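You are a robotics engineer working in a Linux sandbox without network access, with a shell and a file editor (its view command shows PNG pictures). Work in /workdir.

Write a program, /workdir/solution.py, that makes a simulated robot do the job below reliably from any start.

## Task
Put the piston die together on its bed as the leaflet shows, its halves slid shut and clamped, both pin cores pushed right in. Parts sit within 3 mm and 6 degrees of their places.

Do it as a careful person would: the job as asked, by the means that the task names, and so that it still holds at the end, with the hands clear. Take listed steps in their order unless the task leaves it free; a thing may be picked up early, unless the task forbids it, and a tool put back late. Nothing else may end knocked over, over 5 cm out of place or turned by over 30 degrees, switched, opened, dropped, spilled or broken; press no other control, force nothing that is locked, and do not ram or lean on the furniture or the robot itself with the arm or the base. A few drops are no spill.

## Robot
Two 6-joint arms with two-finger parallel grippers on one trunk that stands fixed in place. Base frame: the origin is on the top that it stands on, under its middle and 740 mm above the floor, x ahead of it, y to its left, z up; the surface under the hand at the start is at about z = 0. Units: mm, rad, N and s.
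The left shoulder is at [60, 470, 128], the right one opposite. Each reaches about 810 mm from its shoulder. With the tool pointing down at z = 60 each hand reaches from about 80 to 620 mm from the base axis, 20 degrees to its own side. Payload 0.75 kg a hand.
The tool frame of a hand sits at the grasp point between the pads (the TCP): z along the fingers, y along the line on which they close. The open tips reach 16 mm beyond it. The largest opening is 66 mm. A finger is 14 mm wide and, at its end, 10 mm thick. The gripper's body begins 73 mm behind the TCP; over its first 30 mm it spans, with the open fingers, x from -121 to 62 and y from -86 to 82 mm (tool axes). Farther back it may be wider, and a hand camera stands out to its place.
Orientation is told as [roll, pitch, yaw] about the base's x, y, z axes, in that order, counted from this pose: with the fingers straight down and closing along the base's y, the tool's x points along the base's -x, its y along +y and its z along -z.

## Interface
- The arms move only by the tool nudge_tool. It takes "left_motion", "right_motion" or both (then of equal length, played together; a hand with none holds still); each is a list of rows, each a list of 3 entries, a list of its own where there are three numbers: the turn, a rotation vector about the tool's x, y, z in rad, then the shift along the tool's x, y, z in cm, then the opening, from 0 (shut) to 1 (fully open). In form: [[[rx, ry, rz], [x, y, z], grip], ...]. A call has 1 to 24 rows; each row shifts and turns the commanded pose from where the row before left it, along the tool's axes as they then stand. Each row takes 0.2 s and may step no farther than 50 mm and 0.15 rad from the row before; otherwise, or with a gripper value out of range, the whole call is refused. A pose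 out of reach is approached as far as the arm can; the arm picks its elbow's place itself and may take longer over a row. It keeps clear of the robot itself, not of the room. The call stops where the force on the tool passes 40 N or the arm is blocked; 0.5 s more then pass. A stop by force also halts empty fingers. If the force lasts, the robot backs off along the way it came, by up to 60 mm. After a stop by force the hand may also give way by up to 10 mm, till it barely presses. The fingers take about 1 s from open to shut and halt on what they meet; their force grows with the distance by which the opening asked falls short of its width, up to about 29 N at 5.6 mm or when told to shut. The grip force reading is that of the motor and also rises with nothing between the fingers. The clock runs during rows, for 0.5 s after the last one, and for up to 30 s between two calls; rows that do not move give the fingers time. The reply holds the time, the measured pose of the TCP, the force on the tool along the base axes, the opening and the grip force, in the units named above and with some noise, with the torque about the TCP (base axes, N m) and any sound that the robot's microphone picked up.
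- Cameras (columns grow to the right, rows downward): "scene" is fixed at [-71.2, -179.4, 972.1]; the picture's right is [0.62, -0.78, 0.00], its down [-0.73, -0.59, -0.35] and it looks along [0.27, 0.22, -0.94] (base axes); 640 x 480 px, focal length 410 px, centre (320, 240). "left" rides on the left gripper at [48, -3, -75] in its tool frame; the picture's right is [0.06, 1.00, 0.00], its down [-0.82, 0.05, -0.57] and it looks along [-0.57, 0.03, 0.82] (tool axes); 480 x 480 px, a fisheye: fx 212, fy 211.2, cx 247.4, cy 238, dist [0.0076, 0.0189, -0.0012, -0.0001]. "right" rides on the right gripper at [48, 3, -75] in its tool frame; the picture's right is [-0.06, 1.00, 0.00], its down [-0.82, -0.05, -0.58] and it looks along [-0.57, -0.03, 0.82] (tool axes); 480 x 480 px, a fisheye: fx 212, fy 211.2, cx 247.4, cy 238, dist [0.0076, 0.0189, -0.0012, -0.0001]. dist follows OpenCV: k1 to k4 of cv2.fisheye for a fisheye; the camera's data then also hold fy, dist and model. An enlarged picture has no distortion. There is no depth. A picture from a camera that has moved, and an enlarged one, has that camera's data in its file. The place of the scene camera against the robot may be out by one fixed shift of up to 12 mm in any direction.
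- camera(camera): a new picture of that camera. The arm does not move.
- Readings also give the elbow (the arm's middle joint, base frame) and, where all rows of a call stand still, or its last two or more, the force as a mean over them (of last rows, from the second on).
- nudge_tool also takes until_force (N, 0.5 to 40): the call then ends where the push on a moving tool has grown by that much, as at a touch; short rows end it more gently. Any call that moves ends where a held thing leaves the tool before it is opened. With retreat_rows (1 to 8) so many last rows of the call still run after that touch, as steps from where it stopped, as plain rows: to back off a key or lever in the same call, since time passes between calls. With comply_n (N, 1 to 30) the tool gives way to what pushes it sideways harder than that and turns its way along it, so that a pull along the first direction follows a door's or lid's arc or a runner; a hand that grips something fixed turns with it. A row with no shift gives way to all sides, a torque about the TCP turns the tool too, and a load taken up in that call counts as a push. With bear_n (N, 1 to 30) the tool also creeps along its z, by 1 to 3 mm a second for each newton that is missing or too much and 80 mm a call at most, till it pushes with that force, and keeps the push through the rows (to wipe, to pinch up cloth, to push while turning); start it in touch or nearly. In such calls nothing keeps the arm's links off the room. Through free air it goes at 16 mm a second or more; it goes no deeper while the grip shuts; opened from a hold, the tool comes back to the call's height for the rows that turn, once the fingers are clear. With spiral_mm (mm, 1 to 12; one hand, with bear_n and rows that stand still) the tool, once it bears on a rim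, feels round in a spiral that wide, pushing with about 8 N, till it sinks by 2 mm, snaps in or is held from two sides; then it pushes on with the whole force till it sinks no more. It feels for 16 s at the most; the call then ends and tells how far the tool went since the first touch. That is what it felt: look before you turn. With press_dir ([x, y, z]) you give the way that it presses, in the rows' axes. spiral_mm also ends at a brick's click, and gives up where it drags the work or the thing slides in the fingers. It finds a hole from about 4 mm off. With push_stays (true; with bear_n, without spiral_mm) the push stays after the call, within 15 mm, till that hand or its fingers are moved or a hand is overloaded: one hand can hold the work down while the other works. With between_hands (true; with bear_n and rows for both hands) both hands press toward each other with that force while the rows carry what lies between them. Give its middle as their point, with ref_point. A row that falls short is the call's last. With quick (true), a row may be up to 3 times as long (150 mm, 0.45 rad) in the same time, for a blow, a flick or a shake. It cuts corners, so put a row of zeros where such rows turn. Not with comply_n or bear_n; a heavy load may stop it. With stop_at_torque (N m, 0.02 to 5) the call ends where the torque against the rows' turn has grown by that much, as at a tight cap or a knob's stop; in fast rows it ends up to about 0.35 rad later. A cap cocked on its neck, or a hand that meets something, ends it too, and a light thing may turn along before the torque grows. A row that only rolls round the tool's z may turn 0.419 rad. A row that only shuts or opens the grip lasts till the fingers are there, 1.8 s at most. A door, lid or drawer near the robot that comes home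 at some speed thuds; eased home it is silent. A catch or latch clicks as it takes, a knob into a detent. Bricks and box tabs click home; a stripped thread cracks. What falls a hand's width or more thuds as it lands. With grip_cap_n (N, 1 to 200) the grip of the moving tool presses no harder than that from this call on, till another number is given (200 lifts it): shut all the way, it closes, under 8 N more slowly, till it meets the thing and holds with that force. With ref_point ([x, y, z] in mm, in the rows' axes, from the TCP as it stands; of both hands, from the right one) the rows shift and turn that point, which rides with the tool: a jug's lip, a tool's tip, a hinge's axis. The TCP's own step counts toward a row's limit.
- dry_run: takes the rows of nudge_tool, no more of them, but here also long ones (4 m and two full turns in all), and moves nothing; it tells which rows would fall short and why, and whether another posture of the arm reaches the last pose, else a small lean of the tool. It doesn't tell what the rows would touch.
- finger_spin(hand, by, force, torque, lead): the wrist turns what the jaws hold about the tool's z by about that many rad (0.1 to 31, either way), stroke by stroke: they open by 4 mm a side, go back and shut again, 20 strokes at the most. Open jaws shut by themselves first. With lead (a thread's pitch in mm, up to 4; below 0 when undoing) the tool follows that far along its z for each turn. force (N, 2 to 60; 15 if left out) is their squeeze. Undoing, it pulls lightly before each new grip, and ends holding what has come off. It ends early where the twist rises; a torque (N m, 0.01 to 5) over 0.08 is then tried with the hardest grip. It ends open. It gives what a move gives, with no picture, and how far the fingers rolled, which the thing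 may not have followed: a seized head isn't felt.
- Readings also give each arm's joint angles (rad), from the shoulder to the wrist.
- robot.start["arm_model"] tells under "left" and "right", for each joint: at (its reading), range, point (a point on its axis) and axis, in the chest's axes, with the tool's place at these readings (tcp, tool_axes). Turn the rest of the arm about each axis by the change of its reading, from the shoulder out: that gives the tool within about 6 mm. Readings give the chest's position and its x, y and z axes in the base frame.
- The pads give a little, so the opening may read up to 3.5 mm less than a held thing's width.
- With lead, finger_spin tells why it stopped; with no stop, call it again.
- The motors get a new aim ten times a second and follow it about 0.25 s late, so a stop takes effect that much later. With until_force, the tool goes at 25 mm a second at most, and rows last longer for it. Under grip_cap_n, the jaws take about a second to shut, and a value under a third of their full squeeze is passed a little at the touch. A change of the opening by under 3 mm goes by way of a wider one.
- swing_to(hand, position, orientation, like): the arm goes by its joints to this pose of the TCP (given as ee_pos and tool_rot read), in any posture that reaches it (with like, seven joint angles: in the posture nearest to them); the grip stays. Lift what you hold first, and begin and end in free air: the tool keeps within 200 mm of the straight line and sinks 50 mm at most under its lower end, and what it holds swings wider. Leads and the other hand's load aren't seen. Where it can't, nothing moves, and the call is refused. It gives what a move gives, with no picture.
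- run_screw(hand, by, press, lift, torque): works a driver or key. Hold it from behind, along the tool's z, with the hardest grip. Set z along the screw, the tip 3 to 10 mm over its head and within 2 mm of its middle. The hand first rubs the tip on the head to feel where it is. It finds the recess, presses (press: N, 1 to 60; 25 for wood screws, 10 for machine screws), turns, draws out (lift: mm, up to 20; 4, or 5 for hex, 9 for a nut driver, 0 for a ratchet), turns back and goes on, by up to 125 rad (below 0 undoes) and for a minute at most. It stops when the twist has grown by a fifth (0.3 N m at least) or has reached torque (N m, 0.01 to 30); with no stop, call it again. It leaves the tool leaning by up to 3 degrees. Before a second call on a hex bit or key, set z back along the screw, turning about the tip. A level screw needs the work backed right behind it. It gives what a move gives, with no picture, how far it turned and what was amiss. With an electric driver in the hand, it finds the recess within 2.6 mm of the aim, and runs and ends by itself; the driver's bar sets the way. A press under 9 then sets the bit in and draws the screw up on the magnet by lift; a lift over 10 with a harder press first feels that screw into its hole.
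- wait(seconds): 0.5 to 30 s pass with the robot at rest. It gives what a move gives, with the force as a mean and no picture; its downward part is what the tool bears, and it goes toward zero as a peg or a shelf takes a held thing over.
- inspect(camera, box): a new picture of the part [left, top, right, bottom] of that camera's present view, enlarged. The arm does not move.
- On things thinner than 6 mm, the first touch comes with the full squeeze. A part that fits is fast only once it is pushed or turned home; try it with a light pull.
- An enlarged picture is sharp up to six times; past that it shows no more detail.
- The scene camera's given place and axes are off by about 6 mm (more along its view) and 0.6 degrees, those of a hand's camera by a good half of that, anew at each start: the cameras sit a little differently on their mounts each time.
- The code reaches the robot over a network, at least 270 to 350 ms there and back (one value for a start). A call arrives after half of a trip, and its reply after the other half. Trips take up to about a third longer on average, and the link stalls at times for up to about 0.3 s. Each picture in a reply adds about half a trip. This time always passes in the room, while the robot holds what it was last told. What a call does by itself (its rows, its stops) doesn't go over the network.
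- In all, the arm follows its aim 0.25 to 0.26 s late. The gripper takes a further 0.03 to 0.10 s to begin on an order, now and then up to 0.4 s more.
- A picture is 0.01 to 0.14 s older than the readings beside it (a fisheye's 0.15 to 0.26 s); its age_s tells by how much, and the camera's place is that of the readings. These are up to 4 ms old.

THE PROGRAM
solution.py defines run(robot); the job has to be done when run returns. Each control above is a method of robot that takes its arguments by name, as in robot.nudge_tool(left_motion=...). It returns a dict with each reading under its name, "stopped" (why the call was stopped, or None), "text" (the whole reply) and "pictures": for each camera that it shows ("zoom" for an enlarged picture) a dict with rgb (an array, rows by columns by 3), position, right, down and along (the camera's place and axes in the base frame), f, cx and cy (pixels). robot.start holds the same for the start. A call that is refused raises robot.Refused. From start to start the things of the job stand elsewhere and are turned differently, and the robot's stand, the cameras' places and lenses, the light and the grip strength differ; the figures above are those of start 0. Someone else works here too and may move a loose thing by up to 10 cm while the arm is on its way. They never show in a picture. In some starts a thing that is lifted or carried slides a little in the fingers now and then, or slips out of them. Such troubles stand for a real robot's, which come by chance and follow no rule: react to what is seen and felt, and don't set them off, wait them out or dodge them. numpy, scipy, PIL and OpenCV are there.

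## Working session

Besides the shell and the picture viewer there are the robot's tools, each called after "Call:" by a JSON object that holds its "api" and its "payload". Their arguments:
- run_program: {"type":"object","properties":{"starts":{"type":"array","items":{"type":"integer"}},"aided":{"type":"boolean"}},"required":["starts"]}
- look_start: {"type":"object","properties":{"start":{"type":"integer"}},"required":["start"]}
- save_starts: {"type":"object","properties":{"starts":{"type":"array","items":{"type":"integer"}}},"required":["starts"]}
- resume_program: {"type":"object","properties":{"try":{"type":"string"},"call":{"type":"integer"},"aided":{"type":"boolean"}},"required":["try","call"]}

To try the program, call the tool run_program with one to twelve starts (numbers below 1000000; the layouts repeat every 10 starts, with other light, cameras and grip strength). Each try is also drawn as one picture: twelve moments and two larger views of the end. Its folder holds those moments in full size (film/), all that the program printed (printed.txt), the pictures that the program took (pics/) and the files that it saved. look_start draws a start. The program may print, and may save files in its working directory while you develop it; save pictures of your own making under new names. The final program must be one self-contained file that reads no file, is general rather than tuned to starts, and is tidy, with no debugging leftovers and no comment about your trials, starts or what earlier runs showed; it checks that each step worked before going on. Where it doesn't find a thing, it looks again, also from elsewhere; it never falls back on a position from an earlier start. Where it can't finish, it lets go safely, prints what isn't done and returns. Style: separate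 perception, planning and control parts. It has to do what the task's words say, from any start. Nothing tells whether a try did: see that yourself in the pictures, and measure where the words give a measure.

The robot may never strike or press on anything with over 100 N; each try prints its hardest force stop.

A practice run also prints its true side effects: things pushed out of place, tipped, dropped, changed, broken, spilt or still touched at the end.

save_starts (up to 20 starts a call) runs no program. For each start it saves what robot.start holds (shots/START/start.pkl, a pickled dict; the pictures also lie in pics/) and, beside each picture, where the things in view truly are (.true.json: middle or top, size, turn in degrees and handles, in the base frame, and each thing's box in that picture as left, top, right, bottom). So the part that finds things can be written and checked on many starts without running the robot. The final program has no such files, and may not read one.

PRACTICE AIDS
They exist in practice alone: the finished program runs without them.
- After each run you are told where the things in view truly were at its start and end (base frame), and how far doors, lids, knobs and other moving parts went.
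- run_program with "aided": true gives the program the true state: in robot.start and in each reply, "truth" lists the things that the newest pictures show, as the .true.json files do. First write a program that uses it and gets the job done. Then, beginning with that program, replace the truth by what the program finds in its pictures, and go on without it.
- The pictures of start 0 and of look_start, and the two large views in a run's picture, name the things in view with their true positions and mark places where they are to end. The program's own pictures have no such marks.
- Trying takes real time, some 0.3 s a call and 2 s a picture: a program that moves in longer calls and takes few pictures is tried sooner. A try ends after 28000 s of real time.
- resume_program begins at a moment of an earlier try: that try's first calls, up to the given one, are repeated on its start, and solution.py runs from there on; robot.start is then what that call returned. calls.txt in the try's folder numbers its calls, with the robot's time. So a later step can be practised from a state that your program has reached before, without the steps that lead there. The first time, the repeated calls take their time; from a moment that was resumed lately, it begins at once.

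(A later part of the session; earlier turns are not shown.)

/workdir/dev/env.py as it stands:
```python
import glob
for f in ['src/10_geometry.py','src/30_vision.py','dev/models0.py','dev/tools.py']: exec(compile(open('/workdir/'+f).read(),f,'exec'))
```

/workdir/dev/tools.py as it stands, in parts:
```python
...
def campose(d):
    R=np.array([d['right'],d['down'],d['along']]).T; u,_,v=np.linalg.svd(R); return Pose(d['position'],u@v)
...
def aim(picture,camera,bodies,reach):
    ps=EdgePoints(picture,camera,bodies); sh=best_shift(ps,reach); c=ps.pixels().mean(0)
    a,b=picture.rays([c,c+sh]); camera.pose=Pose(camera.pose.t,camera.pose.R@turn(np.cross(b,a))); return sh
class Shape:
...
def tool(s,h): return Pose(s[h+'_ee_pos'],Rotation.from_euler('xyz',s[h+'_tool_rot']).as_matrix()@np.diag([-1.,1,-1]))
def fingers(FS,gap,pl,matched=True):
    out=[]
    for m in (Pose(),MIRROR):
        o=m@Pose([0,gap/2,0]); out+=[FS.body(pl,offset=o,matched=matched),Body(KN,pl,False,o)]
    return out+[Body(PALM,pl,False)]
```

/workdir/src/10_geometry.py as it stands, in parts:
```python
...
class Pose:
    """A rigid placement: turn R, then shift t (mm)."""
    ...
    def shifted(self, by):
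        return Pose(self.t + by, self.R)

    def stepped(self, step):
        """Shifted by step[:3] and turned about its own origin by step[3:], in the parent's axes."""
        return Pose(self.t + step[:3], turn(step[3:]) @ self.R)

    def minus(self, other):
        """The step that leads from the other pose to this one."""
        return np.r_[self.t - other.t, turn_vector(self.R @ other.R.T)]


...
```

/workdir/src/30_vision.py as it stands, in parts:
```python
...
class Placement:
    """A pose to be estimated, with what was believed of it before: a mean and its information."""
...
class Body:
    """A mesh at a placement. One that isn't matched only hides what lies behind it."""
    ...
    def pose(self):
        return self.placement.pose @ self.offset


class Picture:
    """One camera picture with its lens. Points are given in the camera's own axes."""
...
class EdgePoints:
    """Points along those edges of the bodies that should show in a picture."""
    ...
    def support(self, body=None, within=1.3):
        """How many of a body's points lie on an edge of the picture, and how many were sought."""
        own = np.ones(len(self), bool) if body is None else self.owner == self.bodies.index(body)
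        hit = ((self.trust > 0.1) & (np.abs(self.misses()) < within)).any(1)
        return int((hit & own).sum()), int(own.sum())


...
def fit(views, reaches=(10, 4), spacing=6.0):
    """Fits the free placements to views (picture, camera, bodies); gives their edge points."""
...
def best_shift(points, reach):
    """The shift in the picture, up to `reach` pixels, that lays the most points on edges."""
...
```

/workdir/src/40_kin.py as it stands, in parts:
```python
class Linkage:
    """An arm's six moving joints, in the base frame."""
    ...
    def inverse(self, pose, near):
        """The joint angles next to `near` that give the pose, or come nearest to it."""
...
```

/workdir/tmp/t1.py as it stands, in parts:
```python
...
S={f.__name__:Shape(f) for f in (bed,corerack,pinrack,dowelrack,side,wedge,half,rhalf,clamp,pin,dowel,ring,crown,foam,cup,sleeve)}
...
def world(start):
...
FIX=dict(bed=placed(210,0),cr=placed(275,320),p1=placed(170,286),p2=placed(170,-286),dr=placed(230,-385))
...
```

Call:
{"api": "run_program", "payload": {"starts": [1,12]}}

```text
start 1: the program ran to its end; ended at 189 s after 168 calls; force stops 0; side effects: none; picture: runs/007_start1/film.png
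truly, at the start (base frame, mm): side core middle [275.0, 371.0, 28.0], turned 90.0 degrees; side core middle [275.0, 269.0, 28.0], turned -90.0 degrees; wedge core middle [275.0, 320.0, 28.0], turned -90.0 degrees; left die half middle [304.0, 185.0, 24.0], turned -96.0 degrees; die clamp middle [52.0, 81.0, 17.0], turned -101.0 degrees; pin core middle [170.0, 286.0, 15.0], turned 0.0 degrees; dowel middle [206.0, -385.0, 19.0], turned -90.0 degrees; right die half middle [333.0, -164.0, 24.0], turned -102.0 degrees; die clamp middle [-8.0, 141.0, 17.0], turned -90.0 degrees; pin core middle [170.0, -286.0, 15.0], turned 180.0 degrees; dowel middle [254.0, -385.0, 19.0], turned -90.0 degrees; ring insert middle [103.0, 224.0, 5.0], turned -122.0 degrees; crown die middle [355.0, -307.0, 12.0], turned -54.0 degrees; feeder sleeve middle [26.0, -114.0, 18.0], turned -111.0 degrees; foam filter middle [130.0, -162.0, 9.0], turned -69.0 degrees; pouring cup middle [14.0, -309.0, 20.0], turned -88.0 degrees
truly, at the end (base frame, mm): side core middle [275.0, 371.0, 28.0], turned 90.0 degrees; side core middle [275.0, 269.0, 28.0], turned -90.0 degrees; wedge core middle [275.0, 320.0, 28.0], turned -90.0 degrees; left die half middle [304.0, 185.0, 24.0], turned -96.0 degrees; die clamp middle [52.0, 81.0, 17.0], turned -101.0 degrees; dowel middle [206.0, -385.0, 19.0], turned -90.0 degrees; right die half middle [333.0, -164.0, 24.0], turned -102.0 degrees; die clamp middle [-8.0, 141.0, 17.0], turned -90.0 degrees; pin core middle [170.0, -286.0, 15.0], turned 180.0 degrees; dowel middle [254.0, -385.0, 19.0], turned -90.0 degrees; ring insert middle [103.0, 224.0, 5.0], turned -122.0 degrees; crown die middle [355.0, -307.0, 12.0], turned -54.0 degrees; feeder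 sleeve middle [26.0, -114.0, 18.0], turned -111.0 degrees; foam filter middle [130.0, -162.0, 9.0], turned -69.0 degrees; pouring cup middle [14.0, -309.0, 20.0], turned -88.0 degrees

start 12: the program ran to its end; ended at 193 s after 168 calls; force stops 0; side effects: none; picture: runs/007_start12/film.png
truly, at the start (base frame, mm): side core middle [275.0, 421.0, 28.0], turned 90.0 degrees; side core middle [275.0, 319.0, 28.0], turned -90.0 degrees; wedge core middle [275.0, 370.0, 28.0], turned -90.0 degrees; left die half middle [237.0, 210.0, 24.0], turned -60.0 degrees; die clamp middle [85.0, 176.0, 17.0], turned -121.0 degrees; pin core middle [170.0, 336.0, 15.0], turned 0.0 degrees; dowel middle [206.0, -335.0, 19.0], turned -90.0 degrees; right die half middle [295.0, -109.0, 24.0], turned -82.0 degrees; die clamp middle [132.0, 187.0, 17.0], turned -113.0 degrees; pin core middle [170.0, -236.0, 15.0], turned 180.0 degrees; dowel middle [254.0, -335.0, 19.0], turned -90.0 degrees; ring insert middle [27.0, 300.0, 5.0], turned -85.0 degrees; crown die middle [336.0, -219.0, 12.0], turned -74.0 degrees; feeder sleeve middle [37.0, -109.0, 18.0], turned -129.0 degrees; foam filter middle [1.0, -161.0, 9.0], turned -112.0 degrees; pouring cup middle [0.0, -291.0, 20.0], turned -122.0 degrees
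truly, at the end (base frame, mm): side core middle [275.0, 421.0, 28.0], turned 90.0 degrees; side core middle [275.0, 319.0, 28.0], turned -90.0 degrees; wedge core middle [275.0, 370.0, 28.0], turned -90.0 degrees; left die half middle [237.0, 210.0, 24.0], turned -60.0 degrees; die clamp middle [85.0, 176.0, 17.0], turned -121.0 degrees; pin core middle [170.0, 336.0, 15.0], turned 0.0 degrees; dowel middle [206.0, -335.0, 19.0], turned -90.0 degrees; right die half middle [295.0, -109.0, 24.0], turned -82.0 degrees; die clamp middle [132.0, 187.0, 17.0], turned -113.0 degrees; pin core middle [170.0, -236.0, 15.0], turned 180.0 degrees; dowel middle [254.0, -335.0, 19.0], turned -90.0 degrees; ring insert middle [27.0, 300.0, 5.0], turned -85.0 degrees; crown die middle [336.0, -219.0, 12.0], turned -74.0 degrees; feeder sleeve middle [37.0, -109.0, 18.0], turned -129.0 degrees; foam filter middle [1.0, -161.0, 9.0], turned -112.0 degrees; pouring cup middle [0.0, -291.0, 20.0], turned -122.0 degrees
```

```bash
cd /workdir; python3 - <<'EOF'
import re
s=open('dev/models0.py').read()
s+='''
FITTED=dict(bed=dict(fx0=-114.65, fx1=89.49, fy=97.84, fz=10.09, bx0=-89.72, bx1=64.04, bz=21.06, r0=-68.79, r1=42.95, rw=8.43, rt=0.27, ro=0.1, rh=7.84, rh2=8.30, ry=95.84, dr=23.53, dz=26.30, mx=12.99, my=4.96, sx=9.77, sy=4.26, so=12.83, boltx0=-103.88, boltx1=79.09, bolty=86.95, br=5.00, bh=0.90))
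'''
open('dev/models0.py','w').write(s)
EOF
sed -i "s#'src/30_vision.py',#'src/30_vision.py','src/40_kin.py',#" dev/env.py
cat > tmp/t5.py <<'EOF'
exec(open('tmp/t1.py').read().split("if __name__")[0])
S['bed']=Shape(bed,**FITTED['bed']); FS=Shape(finger); out={}
for run,st in (('007_start1',1),('007_start12',12)):
    it=pickle.load(open(f'runs/{run}/log.pkl','rb')); s0=it[0][2]; B=world(st); bodies=[B[k] for k in FIX]+[Body(b.mesh,b.placement,False,b.offset) for k,b in B.items() if k in('lh','rh')]
    for b in bodies: b.placement.information=None
    for h in ('left','right'):
        d=s0['pictures'][h]; cam=Placement(tool(s0,h).inverse@campose(d),[3.5,3.5,3.5,.35,.35,.35]); b=fingers(FS,66,Placement(Pose())); pa=Picture(d)
        sh=best_shift(EdgePoints(pa,cam,b),20); cam.pose=cam.pose.shifted(-cam.pose.R@np.r_[sh,0]*90/212); fit([(pa,cam,b)],(10,6,4),3); mount=cam.pose
        K=Linkage(s0,h); rows=[]; E=np.zeros(6)
        for n,k,r in it[1:]:
            if isinstance(r['tag'],tuple) and r['tag'][1]==h:
                q=np.array(r[h+'_joint angles'])[K.moving]; T=tool(r,h); qm=K.inverse(T,q); qc=K.inverse(Pose(*r['tag'][2:]),q)
                rows.append(dict(kind=r['tag'][0],q=q,qm=qm,qc=qc,T=T,F=r[h+'_contact_force'],tau=r[h+'_wrist_torque']))
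            elif n=='camera' and k['camera']==h:
                T=rows[-1]['T']; cam=Placement(T.stepped(E)@mount,[10,10,10,4,4,4]); pa=Picture(r['pictures'][h])
                F=lambda:fingers(FS,66,Placement(cam.pose@mount.inverse),False)
                aim(pa,cam,bodies+F(),25); ps=fit([(pa,cam,bodies+F())],(10,8,6,4,3)); true=cam.pose@mount.inverse; E=true.minus(T)
                rows[-1].update(qt=K.inverse(true,q),true=true,sup=ps[0].support(),Tp=campose(r['pictures'][h])@(tool(s0,h).inverse@campose(d)).inverse)
        out[st,h]=(K,rows)
pickle.dump(out,open('tmp/exp1.pkl','wb'))
EOF
python3 tmp/t5.py; cat > tmp/t6.py <<'EOF'
exec(open('dev/env.py').read())
import pickle
out=pickle.load(open('tmp/exp1.pkl','rb'))
for key,(K,rows) in out.items():
    print(key, 'q-qm',1e3*np.mean([r['q']-r['qm'] for r in rows],0),1e3*np.std([r['q']-r['qm'] for r in rows],0))
    lag=np.array([r['qc']-r['qm'] for r in rows])[1:]*1e3; dq=np.diff([r['qm'] for r in rows],axis=0)*1e3; mv=np.array([r['kind']=='mv' for r in rows[1:]])
    for j in range(6):
        p=lag[mv&(dq[:,j]>2),j]; n=lag[mv&(dq[:,j]<-2),j]; print('  j',j,'pos %.1f+-%.1f neg %.1f+-%.1f'%(p.mean(),p.std(),n.mean(),n.std()),' hold move',np.abs(dq[~mv,j]).mean().round(2),end='')
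        R=[r for r in rows if 'qt' in r]; e=np.array([r['qt']-r['qm'] for r in R])[1:,j]*1e3; d=np.diff([r['qm'][j] for r in R])*1e3
        print('   true-read: pos %.1f+-%.1f neg %.1f+-%.1f'%(e[d>2].mean(),e[d>2].std(),e[d<-2].mean(),e[d<-2].std()))
    E=np.array([r['true'].minus(r['T']) for r in R]); E[:,3:]*=57.3; print('  E',E.mean(0),E.std(0),np.mean([r['sup'][0]/r['sup'][1] for r in R]))
    print('  pic-vs-read',np.std([r['Tp'].minus(r['T'])[:3] for r in R],0))
K,rows=out[12,'right']
for a,b in zip(rows[:12],rows[1:]): print(b['kind'],(1e3*(b['qm']-a['qm'])).round(0),(1e3*(b['qc']-b['qm'])).round(1),b['F'])
EOF
python3 tmp/t6.py
```

```text
(1, 'left') q-qm [-0.09  0.45 -0.65  0.01  0.08  0.05] [0.67 0.68 0.79 1.05 1.13 1.03]
  j 0 pos -1.0+-1.7 neg -4.7+-2.1  hold move 0.27   true-read: pos 25.2+-0.9 neg 25.3+-0.5
  j 1 pos 0.7+-2.0 neg -28.1+-5.2  hold move 1.36   true-read: pos 4.1+-3.2 neg 3.9+-1.1
  j 2 pos 2.8+-4.6 neg -14.9+-4.4  hold move 1.97   true-read: pos 4.3+-1.9 neg 3.5+-4.2
  j 3 pos 18.0+-2.0 neg 12.3+-1.9  hold move 0.88   true-read: pos -35.8+-1.6 neg -36.5+-1.2
  j 4 pos 4.3+-3.8 neg -6.1+-3.8  hold move 1.54   true-read: pos -36.6+-2.9 neg -38.9+-2.7
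  j 5 pos -3.0+-2.9 neg -6.5+-3.3  hold move 0.6   true-read: pos 31.2+-1.2 neg 31.5+-1.1
  E [-2.73 -7.62 -2.86 -1.09 -2.42 -0.25] [0.3  0.37 0.38 0.09 0.1  0.16] 0.8333867391166947
  pic-vs-read [0.25 0.32 0.28]
(1, 'right') q-qm [-0.18 -0.45  0.91  0.07 -0.58  0.29] [0.6  0.69 0.92 1.   1.04 0.83]
  j 0 pos 0.3+-1.4 neg -3.9+-1.2  hold move 0.38   true-read: pos 10.5+-1.2 neg 11.3+-1.8
  j 1 pos -2.6+-3.2 neg -28.6+-5.7  hold move 1.25   true-read: pos -4.6+-2.3 neg -5.1+-2.4
  j 2 pos 5.6+-4.4 neg -10.4+-4.0  hold move 2.29   true-read: pos -10.7+-2.8 neg -14.4+-4.3
  j 3 pos 19.4+-1.9 neg 12.2+-2.1  hold move 0.58   true-read: pos -23.9+-2.1 neg -25.2+-1.8
  j 4 pos 4.1+-4.4 neg -4.6+-3.1  hold move 1.51   true-read: pos 34.2+-2.4 neg 33.2+-1.9
  j 5 pos -2.4+-3.2 neg -9.4+-2.4  hold move 0.63   true-read: pos 65.2+-1.1 neg 66.1+-2.2
  E [-1.04 -2.89  6.36 -1.21 -1.15 -2.82] [0.48 0.46 0.33 0.16 0.21 0.05] 0.804586371668154
  pic-vs-read [0.32 0.25 0.24]
(12, 'left') q-qm [-0.1   0.58 -0.92  0.18  0.41 -0.4 ] [0.62 0.83 0.97 0.86 0.93 0.9 ]
  j 0 pos -0.6+-2.1 neg -4.4+-1.4  hold move 0.43   true-read: pos -21.1+-0.9 neg -19.6+-1.6
  j 1 pos 11.4+-3.1 neg -15.8+-3.6  hold move 0.99   true-read: pos 7.9+-1.8 neg 6.1+-1.2
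  j 2 pos 4.3+-4.2 neg -8.8+-5.0  hold move 1.53   true-read: pos -20.1+-1.9 neg -23.6+-2.2
  j 3 pos 11.2+-2.4 neg 3.1+-2.6  hold move 1.28   true-read: pos 3.4+-1.8 neg 2.9+-1.2
  j 4 pos 5.4+-4.1 neg -4.0+-3.6  hold move 1.12   true-read: pos 61.3+-2.4 neg 58.7+-2.0
  j 5 pos -2.7+-3.4 neg -7.5+-3.1  hold move 0.73   true-read: pos -140.6+-1.1 neg -139.3+-2.5
  E [ 6.45  8.62  3.36  2.3   1.2  -6.75] [0.62 0.22 0.49 0.27 0.24 0.31] 0.792462544334435
  pic-vs-read [0.32 0.32 0.29]
(12, 'right') q-qm [-0.26 -0.57  0.69  0.13 -0.32 -0.25] [0.65 0.85 1.14 0.73 1.   0.83]
  j 0 pos 2.1+-1.6 neg -3.4+-2.1  hold move 0.44   true-read: pos -34.4+-1.2 neg -32.9+-2.6
  j 1 pos 3.4+-3.8 neg -25.6+-3.0  hold move 1.18   true-read: pos -8.5+-1.3 neg -10.2+-2.3
  j 2 pos 10.4+-5.3 neg -4.5+-8.1  hold move 1.88   true-read: pos 8.0+-2.4 neg 3.9+-3.2
  j 3 pos 14.2+-2.6 neg 6.7+-2.1  hold move 1.28   true-read: pos 54.0+-3.6 neg 52.4+-3.2
  j 4 pos 0.9+-5.3 neg -7.6+-4.0  hold move 1.77   true-read: pos 38.6+-2.9 neg 35.6+-2.8
  j 5 pos 1.7+-3.8 neg -4.9+-3.2  hold move 1.18   true-read: pos -13.0+-2.9 neg -11.5+-3.3
  E [ 1.95 -9.65  3.09 -0.88  3.44 -1.95] [0.56 1.16 0.91 0.15 0.18 0.19] 0.7819198297868506
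  pic-vs-read [0.25 0.25 0.34]
hold [-0. -3.  2.  2. -2. -4.] [  2.7 -25.4  13.9  12.6  -9.9  -6.1] [2.2, 5.9, 0.6]
mv [ -28.  101. -118.    1.   49.   75.] [-2.7  1.3 -3.3 10.8  1.1  1.7] [-1.8, -5.2, -1.8]
mv [ -4.   2. -17. -10.  33. -32.] [-1.6 -0.4 -2.9  8.1 -0.4 -2.8] [-1.7, -5.1, -0.2]
mv [ -78.  150. -284.   68.  214.   18.] [ -2.6   5.5 -13.2  15.4   7.    4.8] [-2.8, -6.5, -1.4]
mv [  82. -136.  310.  -65. -251.   11.] [  0.2 -24.2   5.9   9.1  -3.5   0.3] [1.5, 6.3, -1.1]
hold [ 0. -3.  5. -0. -4.  0.] [  0.1 -21.4   0.7   9.3   0.9   0. ] [1.7, 7.1, 0.1]
mv [ -8.  -2. -37.   0.  57.  -8.] [ -4.6 -11.6  -9.4   7.7   2.2  -7. ] [-1.3, -2.4, -2.1]
mv [  25.    2.   53.  -46. -162.  111.] [ 3.  -9.3 12.9  6.4 -7.7  3.3] [1.2, 3.0, 1.5]
mv [-24.  -2. -32.  58. 131. -99.] [ -5.7 -19.5  -8.   16.9   1.7  -5.3] [-0.3, -0.3, -2.8]
mv [-19.  -0. -25.  -0.  27. -37.] [-0.2 -0.6 -4.1  5.1 -2.8 -5.2] [-1.7, -4.7, -0.7]
hold [-0.  1. -3. -0.  2. -0.] [-0.  -1.4 -1.4  5.1 -4.7 -5. ] [-0.5, -4.6, -0.8]
mv [ 25. -24.  87.  48. -84.  81.] [ -1.1 -27.4  14.   19.2  -5.6  -3.9] [2.1, 6.4, -0.7]
```

```bash
cd /workdir; ls; ls dev src tmp runs; cat src/10_geometry.py
```

```text
dev
pics
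runs
shots
solution.py
src
start0
tmp
dev:
base.py
env.py
exp1.py
models0.py
survey1.py
survey2.py
tools.py

runs:
002_start1
003_start11
004_start11
005_start9
006_start1
006_start12
006_start3
006_start7
007_start1
007_start12

src:
10_geometry.py
30_vision.py
40_kin.py

tmp:
a.png
b.png
c.png
cam1.pkl
cam12.pkl
cam3.pkl
cam7.pkl
exp1.pkl
lg.py
m0.png
m1.png
m2.png
m3.png
m4.png
mont.py
ov.pkl
ov1.npy
ov12.npy
ov3.npy
ov7.npy
shapes.pkl
t1.py
t2.py
t3.py
t4.py
t5.py
t6.py
import math

import cv2
import numpy as np
from scipy.spatial.transform import Rotation


# =============================================================================================
# Geometry
# =============================================================================================

def turn(vector):
    return Rotation.from_rotvec(vector).as_matrix()


def turn_vector(matrix):
    return Rotation.from_matrix(matrix).as_rotvec()


def about_z(degrees):
    return turn([0.0, 0.0, math.radians(degrees)])


def unit(vector):
    return vector / (np.linalg.norm(vector, axis=-1, keepdims=True) + 1e-12)


def square(matrix):
    """The turn nearest to a matrix of rounded axes."""
    left, _, right = np.linalg.svd(matrix)
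    return left @ right


def wrap(degrees, period=360.0):
    return (degrees + period / 2) % period - period / 2


class Pose:
    """A rigid placement: turn R, then shift t (mm)."""

    def __init__(self, t=(0, 0, 0), R=None):
        self.t = np.array(t, float)
        self.R = np.eye(3) if R is None else np.array(R, float)

    def __matmul__(self, other):
        return Pose(self.R @ other.t + self.t, self.R @ other.R)

    def __call__(self, points):
        return np.asarray(points, float) @ self.R.T + self.t

    @property
    def inverse(self):
        return Pose(-self.R.T @ self.t, self.R.T)

    @property
    def yaw(self):
        return math.degrees(math.atan2(self.R[1, 0] - self.R[0, 1], self.R[0, 0] + self.R[1, 1]))

    @property
    def tilt(self):
        return math.degrees(math.acos(np.clip(self.R[2, 2], -1, 1)))

    def shifted(self, by):
        return Pose(self.t + by, self.R)

    def stepped(self, step):
        """Shifted by step[:3] and turned about its own origin by step[3:], in the parent's axes."""
        return Pose(self.t + step[:3], turn(step[3:]) @ self.R)

    def minus(self, other):
        """The step that leads from the other pose to this one."""
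        return np.r_[self.t - other.t, turn_vector(self.R @ other.R.T)]


def placed(x=0.0, y=0.0, z=0.0, yaw=0.0):
    return Pose([x, y, z], about_z(yaw))


class Mesh:
    """A solid's flat faces. A face is (loops, material); its first loop runs anticlockwise seen
    from outside, and further loops are holes and run the other way."""

    def __init__(self, faces):
        index, points, fans, starts, normals, offsets, sides = {}, [], [], [], [], [], {}
        self.materials = np.array([material for _, material in faces])
        for number, (loops, _) in enumerate(faces):
            outer = np.asarray(loops[0], float)
            normal = unit(np.cross(outer - outer[0], np.roll(outer, -1, 0) - outer[0]).sum(0))
            normals.append(normal)
            offsets.append(normal @ outer.mean(0))
            starts.append(len(fans))
            for loop in loops:
                ids = []
                for point in loop:
                    ids.append(index.setdefault(tuple(np.round(point, 4) + 0.0), len(points)))
                    if ids[-1] == len(points):
                        points.append(point)
                fans += [(ids[0], a, b) for a, b in zip(ids[1:], ids[2:])]
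                for a, b in zip(ids, ids[1:] + ids[:1]):
                    sides.setdefault((min(a, b), max(a, b)), []).append(number)
        self.points = np.array(points, float)
        self.fans = np.array(fans)
        self.fan_face = np.repeat(np.arange(len(faces)), np.diff(starts + [len(fans)]))
        self.normals, self.offsets = np.array(normals), np.array(offsets)
        pairs = [(key, owners[i:i + 2]) for key, owners in sides.items()
                 for i in range(0, len(owners) - 1, 2)]
        self.edges = np.array([key for key, _ in pairs])
        self.edge_faces = np.array([owners for _, owners in pairs])
        bend = (self.normals[self.edge_faces[:, 0]] * self.normals[self.edge_faces[:, 1]]).sum(1)
        self.sharp = bend < math.cos(math.radians(32))
        self.low, self.high = self.points.min(0), self.points.max(0)
        self.centre = (self.low + self.high) / 2
        self.radius = np.linalg.norm(self.points - self.centre, axis=1).max()

    def cast(self, eye, rays):
        """Distance to the first face along each unit ray from the eye, and that face's number."""
        depth, face = np.full(len(rays), np.inf), np.zeros(len(rays), int)
        away = self.centre - eye
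        along = rays @ away
        near = np.flatnonzero(away @ away - along * np.abs(along) < self.radius ** 2
                              if away @ away > self.radius ** 2 else np.ones(len(rays), bool))
        height = self.normals @ eye - self.offsets
        keep = height[self.fan_face] > 1e-6
        if not len(near) or not keep.any():
            return depth, face
        a, b, c = (self.points[self.fans[keep, k]] - eye for k in range(3))
        walls = np.stack([np.cross(a, b), np.cross(b, c), np.cross(c, a)])
        sign = np.sign((walls[0] * c).sum(1))
        walls = (walls * sign[:, None]).astype(np.float32)
        faces, first = np.unique(self.fan_face[keep], return_index=True)
        for chunk in np.array_split(near, len(near) // 2000 + 1):
            d = rays[chunk].astype(np.float32).T
            inside = (walls[0] @ d >= 0) & (walls[1] @ d >= 0) & (walls[2] @ d >= 0)
            hit = np.add.reduceat(inside * sign[:, None].astype(np.int8), first, axis=0) != 0
            which, ray = np.nonzero(hit)
            slope = (self.normals[faces[which]] * rays[chunk[ray]]).sum(1)
            distance = height[faces[which]] / np.maximum(-slope, 1e-9)
            order = np.argsort(-distance)
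            depth[chunk[ray[order]]] = distance[order]
            face[chunk[ray[order]]] = faces[which[order]]
        return depth, face


def rectangle(x0, x1, y0, y1):
    return np.array([[x0, y0], [x1, y0], [x1, y1], [x0, y1]], float)


def oblong(half_x, half_y, x=0.0, y=0.0):
    return rectangle(x - half_x, x + half_x, y - half_y, y + half_y)


def arc(radius, start, end, count, x=0.0, y=0.0):
    angles = np.radians(np.linspace(start, end, count))
    return np.c_[x + radius * np.cos(angles), y + radius * np.sin(angles)]


def circle(radius, x=0.0, y=0.0, count=24):
    return arc(radius, 0, 360, count + 1, x, y)[:-1]


def at_height(outline, z):
    return np.c_[outline, np.full(len(outline), float(z))]


def walls_between(rings, material):
    count = len(rings[0])
    return [([[low[i], low[(i + 1) % count], high[(i + 1) % count], high[i]]], material)
            for low, high in zip(rings, rings[1:]) for i in range(count)]


def solid(levels, material, holes=()):
    """Faces of a body whose anticlockwise outline passes through the levels (outline, z) from
    the bottom up. Each hole lists its levels from the top down."""
    rings = [at_height(*level) for level in levels]
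    faces = walls_between(rings, material)
    top, bottom = [rings[-1]], [rings[0][::-1]]
    for hole in holes:
        inner = [at_height(*level) for level in hole]
        faces += walls_between(inner, material)
        top.append(inner[0][::-1])
        if hole[-1][1] > levels[0][1]:
            faces.append(([inner[-1]], material))
        else:
            bottom.append(inner[-1])
    return faces + [(top, material), (bottom, material)]


def prism(outline, z0, z1, material, holes=()):
    return solid([(outline, z0), (outline, z1)], material, holes)


def turned(profile, material, bore=(), count=24, x=0.0, y=0.0):
    """A body of revolution: (radius, z) of the outside going up and of the bore going down."""
    outside, inside = ([(circle(r, x, y, count), z) for r, z in p] for p in (profile, bore))
    return solid(outside, material, [inside] if inside else [])


def moved(faces, pose):
    order = 1 if np.linalg.det(pose.R) > 0 else -1
    return [([pose(loop)[::order] for loop in loops], material) for loops, material in faces]
```

```bash
cd /workdir; cat src/30_vision.py src/40_kin.py
```

```text
# =============================================================================================
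# Perception: fitting models to the edges in pictures
# =============================================================================================

class Placement:
    """A pose to be estimated, with what was believed of it before: a mean and its information."""

    def __init__(self, pose, spread=None, axes=None):
        self.pose = self.prior = pose
        self.information = None if spread is None else information_of(spread, axes)
        self.covariance = None


def information_of(spread, axes=None):
    """Information of spreads along and about three axes (mm, degrees)."""
    spread = np.r_[spread[:3], np.radians(spread[3:])]
    frame = np.kron(np.eye(2), np.eye(3) if axes is None else axes)
    return frame @ np.diag(spread ** -2.0) @ frame.T


class Body:
    """A mesh at a placement. One that isn't matched only hides what lies behind it."""

    def __init__(self, mesh, placement, matched=True, offset=None):
        self.mesh, self.placement, self.matched = mesh, placement, matched
        self.offset = offset or Pose()

    @property
    def pose(self):
        return self.placement.pose @ self.offset


class Picture:
    """One camera picture with its lens. Points are given in the camera's own axes."""

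    def __init__(self, data):
        self.rgb = data["rgb"]
        self.size = np.array(self.rgb.shape[1::-1])
        self.focal = np.array([data["f"], data.get("fy", data["f"])], float)
        self.centre = np.array([data["cx"], data["cy"]], float) - 0.5
        self.distortion = data["dist"] if data.get("model") == "fisheye" else None
        self.logs = np.log(cv2.GaussianBlur(self.rgb.astype(np.float32), (0, 0), 0.7) + 12.0)

    def _bent(self, angle):
        return angle * (1 + sum(k * angle ** (2 * i + 2) for i, k in enumerate(self.distortion)))

    def project(self, points):
        if self.distortion is None:
            return self.centre + self.focal * points[..., :2] / np.maximum(points[..., 2:], 1e-3)
        radius = np.linalg.norm(points[..., :2], axis=-1, keepdims=True) + 1e-9
        angle = np.arctan2(radius, points[..., 2:])
        return self.centre + self.focal * self._bent(angle) * points[..., :2] / radius

    def rays(self, pixels):
        flat = (np.asarray(pixels, float) - self.centre) / self.focal
        if self.distortion is None:
            return unit(np.c_[flat, np.ones(len(flat))])
        radius = np.linalg.norm(flat, axis=1, keepdims=True) + 1e-9
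        angles = np.linspace(0, 1.8, 400)
        angle = np.interp(radius, self._bent(angles), angles)
        return np.c_[np.sin(angle) * flat / radius, np.cos(angle)]

    def shows(self, pixels, margin=3):
        inside = ((pixels > margin) & (pixels < self.size - 1 - margin)).all(-1)
        if self.distortion is not None:
            inside &= np.linalg.norm(pixels - self.centre, axis=-1) < 240 - margin
        return inside

    def sample(self, image, pixels):
        grid = pixels.astype(np.float32)
        return cv2.remap(image, grid[..., 0], grid[..., 1], cv2.INTER_LINEAR,
                         borderMode=cv2.BORDER_REPLICATE)


def cast(bodies, eye, rays):
    """What each ray meets first: its distance, the body's number, the normal and the material."""
    depth, owner = np.full(len(rays), 1e5), np.full(len(rays), -1)
    normal, material = np.zeros((len(rays), 3)), np.zeros(len(rays), int)
    for number, body in enumerate(bodies):
        pose = body.pose
        distance, face = body.mesh.cast(pose.inverse(eye), rays @ pose.R)
        closer = distance < depth
        depth[closer], owner[closer] = distance[closer], number
        normal[closer] = body.mesh.normals[face[closer]] @ pose.R.T
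        material[closer] = body.mesh.materials[face[closer]]
    return depth, owner, normal, material


class EdgePoints:
    """Points along those edges of the bodies that should show in a picture."""

    def __init__(self, picture, camera, bodies, spacing=6.0):
        self.picture, self.camera, self.bodies = picture, camera, bodies
        found = [self._candidates(number, body, spacing)
                 for number, body in enumerate(bodies) if body.matched]
        self.owner, self.edge, self.fraction, self.local, self.tangent = (
            np.concatenate(column) for column in zip(*found))
        self.materials = np.zeros((len(self.owner), 2), int)
        self.normal = np.zeros((len(self.owner), 2))
        seen = self.in_camera()
        self.keep(picture.shows(picture.project(seen)) & (seen[:, 2] > 5))
        self._keep_visible()

    def __len__(self):
        return len(self.owner)

    def _candidates(self, number, body, spacing):
        mesh, to_camera = body.mesh, self.camera.pose.inverse @ body.pose
        eye = to_camera.inverse.t
        facing = (mesh.normals @ eye > mesh.offsets)[mesh.edge_faces]
        edges = np.flatnonzero((facing[:, 0] != facing[:, 1]) | (mesh.sharp & facing.all(1)))
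        start, end = (mesh.points[mesh.edges[edges, k]] for k in range(2))
        pixels = np.linalg.norm(unit(end - eye) - unit(start - eye), axis=1) * self.picture.focal[0]
        counts = np.diff(np.r_[0, np.floor(np.cumsum(pixels / spacing) + 0.5)]).astype(int)
        which = np.repeat(np.arange(len(edges)), counts)
        rank = np.arange(len(which)) - np.repeat(np.cumsum(counts) - counts, counts)
        fraction = (rank + 0.5) / counts[which]
        span = (end - start)[which]
        return (np.full(len(which), number), edges[which], fraction,
                start[which] + fraction[:, None] * span, unit(span))

    def keep(self, mask):
        for name in ("owner", "edge", "fraction", "local", "tangent", "materials", "normal"):
            setattr(self, name, getattr(self, name)[mask])

    def in_world(self, along=0.0):
        points = self.local + along * self.tangent
        for number in np.unique(self.owner):
            points[self.owner == number] = self.bodies[number].pose(points[self.owner == number])
        return points

    def in_camera(self, along=0.0):
        return self.camera.pose.inverse(self.in_world(along))

    def pixels(self):
        return self.picture.project(self.in_camera())

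    def _keep_visible(self):
        """Looks just beside each point on both sides, and keeps it where the two differ."""
        pose, count = self.camera.pose, len(self)
        seen = self.in_camera()
        pixels, distance = self.picture.project(seen), np.linalg.norm(seen, axis=1)
        along = unit(self.picture.project(self.in_camera(0.05)) - pixels)
        self.normal = along[:, ::-1] * [1, -1]
        beside = np.concatenate([pixels - 0.7 * self.normal, pixels + 0.7 * self.normal])
        depth, owner, normal, material = (
            value.reshape(2, count, *value.shape[1:])
            for value in cast(self.bodies, pose.t, self.picture.rays(beside) @ pose.R.T))
        slack = 0.4 + 2.0 * distance / self.picture.focal[0]
        unhidden = (depth > distance - slack).all(0) & (owner == self.owner).any(0)
        differs = ((material[0] != material[1]) | ((normal[0] * normal[1]).sum(1) < 0.87)
                   | (np.abs(depth[0] - depth[1]) > 2 * slack + 1.5))
        self.materials = material.T
        self.keep(unhidden & differs)

    def profiles(self, reach):
        """Strength of the picture's edges at each pixel up to `reach` across each point."""
        pixels, steps = self.pixels(), np.arange(-reach - 2, reach + 3)
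        line = pixels[:, None] + steps[None, :, None] * self.normal[:, None]
        along = self.normal[:, None, ::-1] * [1, -1]
        rows = [self.picture.sample(self.picture.logs, line + k * along) for k in (-1.5, 0, 1.5)]
        colour = sum(rows) / 3
        change = colour[:, 2:] - colour[:, :-2]
        light = change.mean(2)
        strength = np.sqrt(light ** 2 + 3.0 * ((change - light[..., None]) ** 2).sum(2))
        lengthwise = np.abs(rows[2] - rows[0]).mean(2)[:, 1:-1]
        return strength, strength > 0.9 * lengthwise, self.picture.shows(line[:, 1:-1], 1)

    def search(self, reach, hypotheses=3):
        """Notes the picture's best edges across each point, and how much each is to be trusted."""
        strength, aligned, inside = self.profiles(reach)
        before, middle, after = strength[:, :-2], strength[:, 1:-1], strength[:, 2:]
        peak = (middle > before) & (middle >= after) & (aligned & inside)[:, 1:-1]
        trust = np.where(peak, np.clip((middle - 0.025) / (middle + 0.08), 0, 1), 0)
        place = np.arange(-reach, reach + 1) + 0.5 * (before - after) / np.minimum(
            before - 2 * middle + after, -1e-6)
        rank = trust * np.exp(-0.5 * (np.arange(-reach, reach + 1) / reach) ** 2)
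        best = np.argsort(-rank, axis=1)[:, :hypotheses]
        self.trust = np.take_along_axis(trust, best, 1)
        self.found = (np.where(self.trust > 0, np.take_along_axis(place, best, 1), 0)
                      + (self.pixels() * self.normal).sum(1)[:, None])

    def misses(self):
        return self.found - (self.pixels() * self.normal).sum(1)[:, None]

    def pull(self, blur):
        """Each point's weight and its way to the edges that it may belong to, in pixels."""
        miss = self.misses()
        share = self.trust * np.exp(-0.5 * (miss / blur) ** 2)
        total = share.sum(1)
        return total / (total + 0.15), (share * miss).sum(1) / (total + 1e-9)

    def slopes(self):
        """For each free placement, how its six steps move each point across its edge."""
        seen, world, pose = self.in_camera(), self.in_world(), self.camera.pose
        here = self.picture.project(seen)
        slope = np.stack([((self.picture.project(seen + 0.01 * axis) - here) * self.normal).sum(1)
                          for axis in np.eye(3)], 1) * 100 @ pose.R.T
        result = {}
        if self.camera.information is not None:
            result[self.camera] = -np.c_[slope, np.cross(world - pose.t, slope)]
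        for number in np.unique(self.owner):
            placement = self.bodies[number].placement
            if placement.information is not None:
                own = (self.owner == number)[:, None]
                rows = own * np.c_[slope, np.cross(world - placement.pose.t, slope)]
                result[placement] = result.get(placement, 0) + rows
        return result

    def support(self, body=None, within=1.3):
        """How many of a body's points lie on an edge of the picture, and how many were sought."""
        own = np.ones(len(self), bool) if body is None else self.owner == self.bodies.index(body)
        hit = ((self.trust > 0.1) & (np.abs(self.misses()) < within)).any(1)
        return int((hit & own).sum()), int(own.sum())


def adjust(point_sets, blurs):
    """Moves all free placements till the points lie on the edges found, ever more narrowly."""
    for blur in blurs:
        terms = [(points.slopes(), *points.pull(blur)) for points in point_sets if len(points)]
        free = list({placement: None for slopes, _, _ in terms for placement in slopes})
        if not free:
            return
        slots = {placement: slice(6 * i, 6 * i + 6) for i, placement in enumerate(free)}
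        matrix, vector = np.zeros((6 * len(free),) * 2), np.zeros(6 * len(free))
        for slopes, weight, way in terms:
            rows = np.zeros((len(way), len(vector)))
            for placement, block in slopes.items():
                rows[:, slots[placement]] = block
            weight = weight / (1.5 * max(blur, 1.0)) ** 2
            matrix += rows.T @ (rows * weight[:, None])
            vector += rows.T @ (weight * way)
        for placement, slot in slots.items():
            matrix[slot, slot] += placement.information
            vector[slot] += placement.information @ placement.prior.minus(placement.pose)
        covariance = np.linalg.inv(matrix)
        step = covariance @ vector
        for placement, slot in slots.items():
            placement.pose = placement.pose.stepped(step[slot])
            placement.covariance = covariance[slot, slot]


def fit(views, reaches=(10, 4), spacing=6.0):
    """Fits the free placements to views (picture, camera, bodies); gives their edge points."""
    for reach in reaches:
        point_sets = [EdgePoints(picture, camera, bodies, spacing)
                      for picture, camera, bodies in views]
        for points in point_sets:
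            if len(points):
                points.search(reach)
            else:
                points.trust = points.found = np.zeros((0, 1))
        adjust(point_sets, np.geomspace(reach / 2, max(0.8, reach / 8), 6))
    return point_sets


def best_shift(points, reach):
    """The shift in the picture, up to `reach` pixels, that lays the most points on edges."""
    strength, aligned, inside = points.profiles(int(reach * 1.5))
    score = (strength / (strength + 0.15) * (aligned & inside)).astype(np.float32)
    score = cv2.GaussianBlur(cv2.dilate(score, np.ones((1, 3))), (7, 1), 1.5)
    score -= cv2.blur(score, (21, 1))
    steps = np.arange(-reach, reach + 1, max(1, reach // 20))
    shifts = np.stack(np.meshgrid(steps, steps), -1).reshape(-1, 2)
    column = np.rint(points.normal @ shifts.T).astype(int) + score.shape[1] // 2
    return shifts[np.argmax(np.take_along_axis(score, column, 1).sum(0))]
class Linkage:
    """An arm's six moving joints, in the base frame."""

    def __init__(self, start, hand):
        model = start["arm_model"][hand]
        chest = Pose(start["chest position"], np.array(start["chest axes"]).T)
        self.moving = [i for i, (low, high) in enumerate(model["range"]) if high > low]
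        self.home, self.range, points, axes = (
            np.array(model[key], float)[self.moving] for key in ("at", "range", "point", "axis"))
        self.points, self.axes = chest(points), unit(axes @ chest.R.T)
        self.tool = chest @ Pose(model["tcp"], square(np.array(model["tool_axes"]).T))

    def forward(self, angles):
        """The tool's pose, and the step it makes for a turn of each joint."""
        R, t, points, axes = np.eye(3), np.zeros(3), [], []
        for point, axis, own in zip(self.points, self.axes,
                                    turn(self.axes * (angles - self.home)[:, None])):
            points.append(R @ point + t)
            axes.append(R @ axis)
            R, t = R @ own, R @ (point - own @ point) + t
        tool = Pose(t, R) @ self.tool
        return tool, np.c_[np.cross(axes, tool.t - points), axes].T

    def inverse(self, pose, near):
        """The joint angles next to `near` that give the pose, or come nearest to it."""
        angles, weights = np.array(near, float), np.r_[1, 1, 1, 200, 200, 200]
        for _ in range(40):
            tool, jacobian = self.forward(angles)
            miss, jacobian = pose.minus(tool) * weights, jacobian * weights[:, None]
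            if np.abs(miss).max() < 0.005:
                break
            step = np.linalg.solve(jacobian.T @ jacobian + 4 * np.eye(6), jacobian.T @ miss)
            angles += step * min(1.0, 0.4 / np.abs(step).max())
        return angles
```

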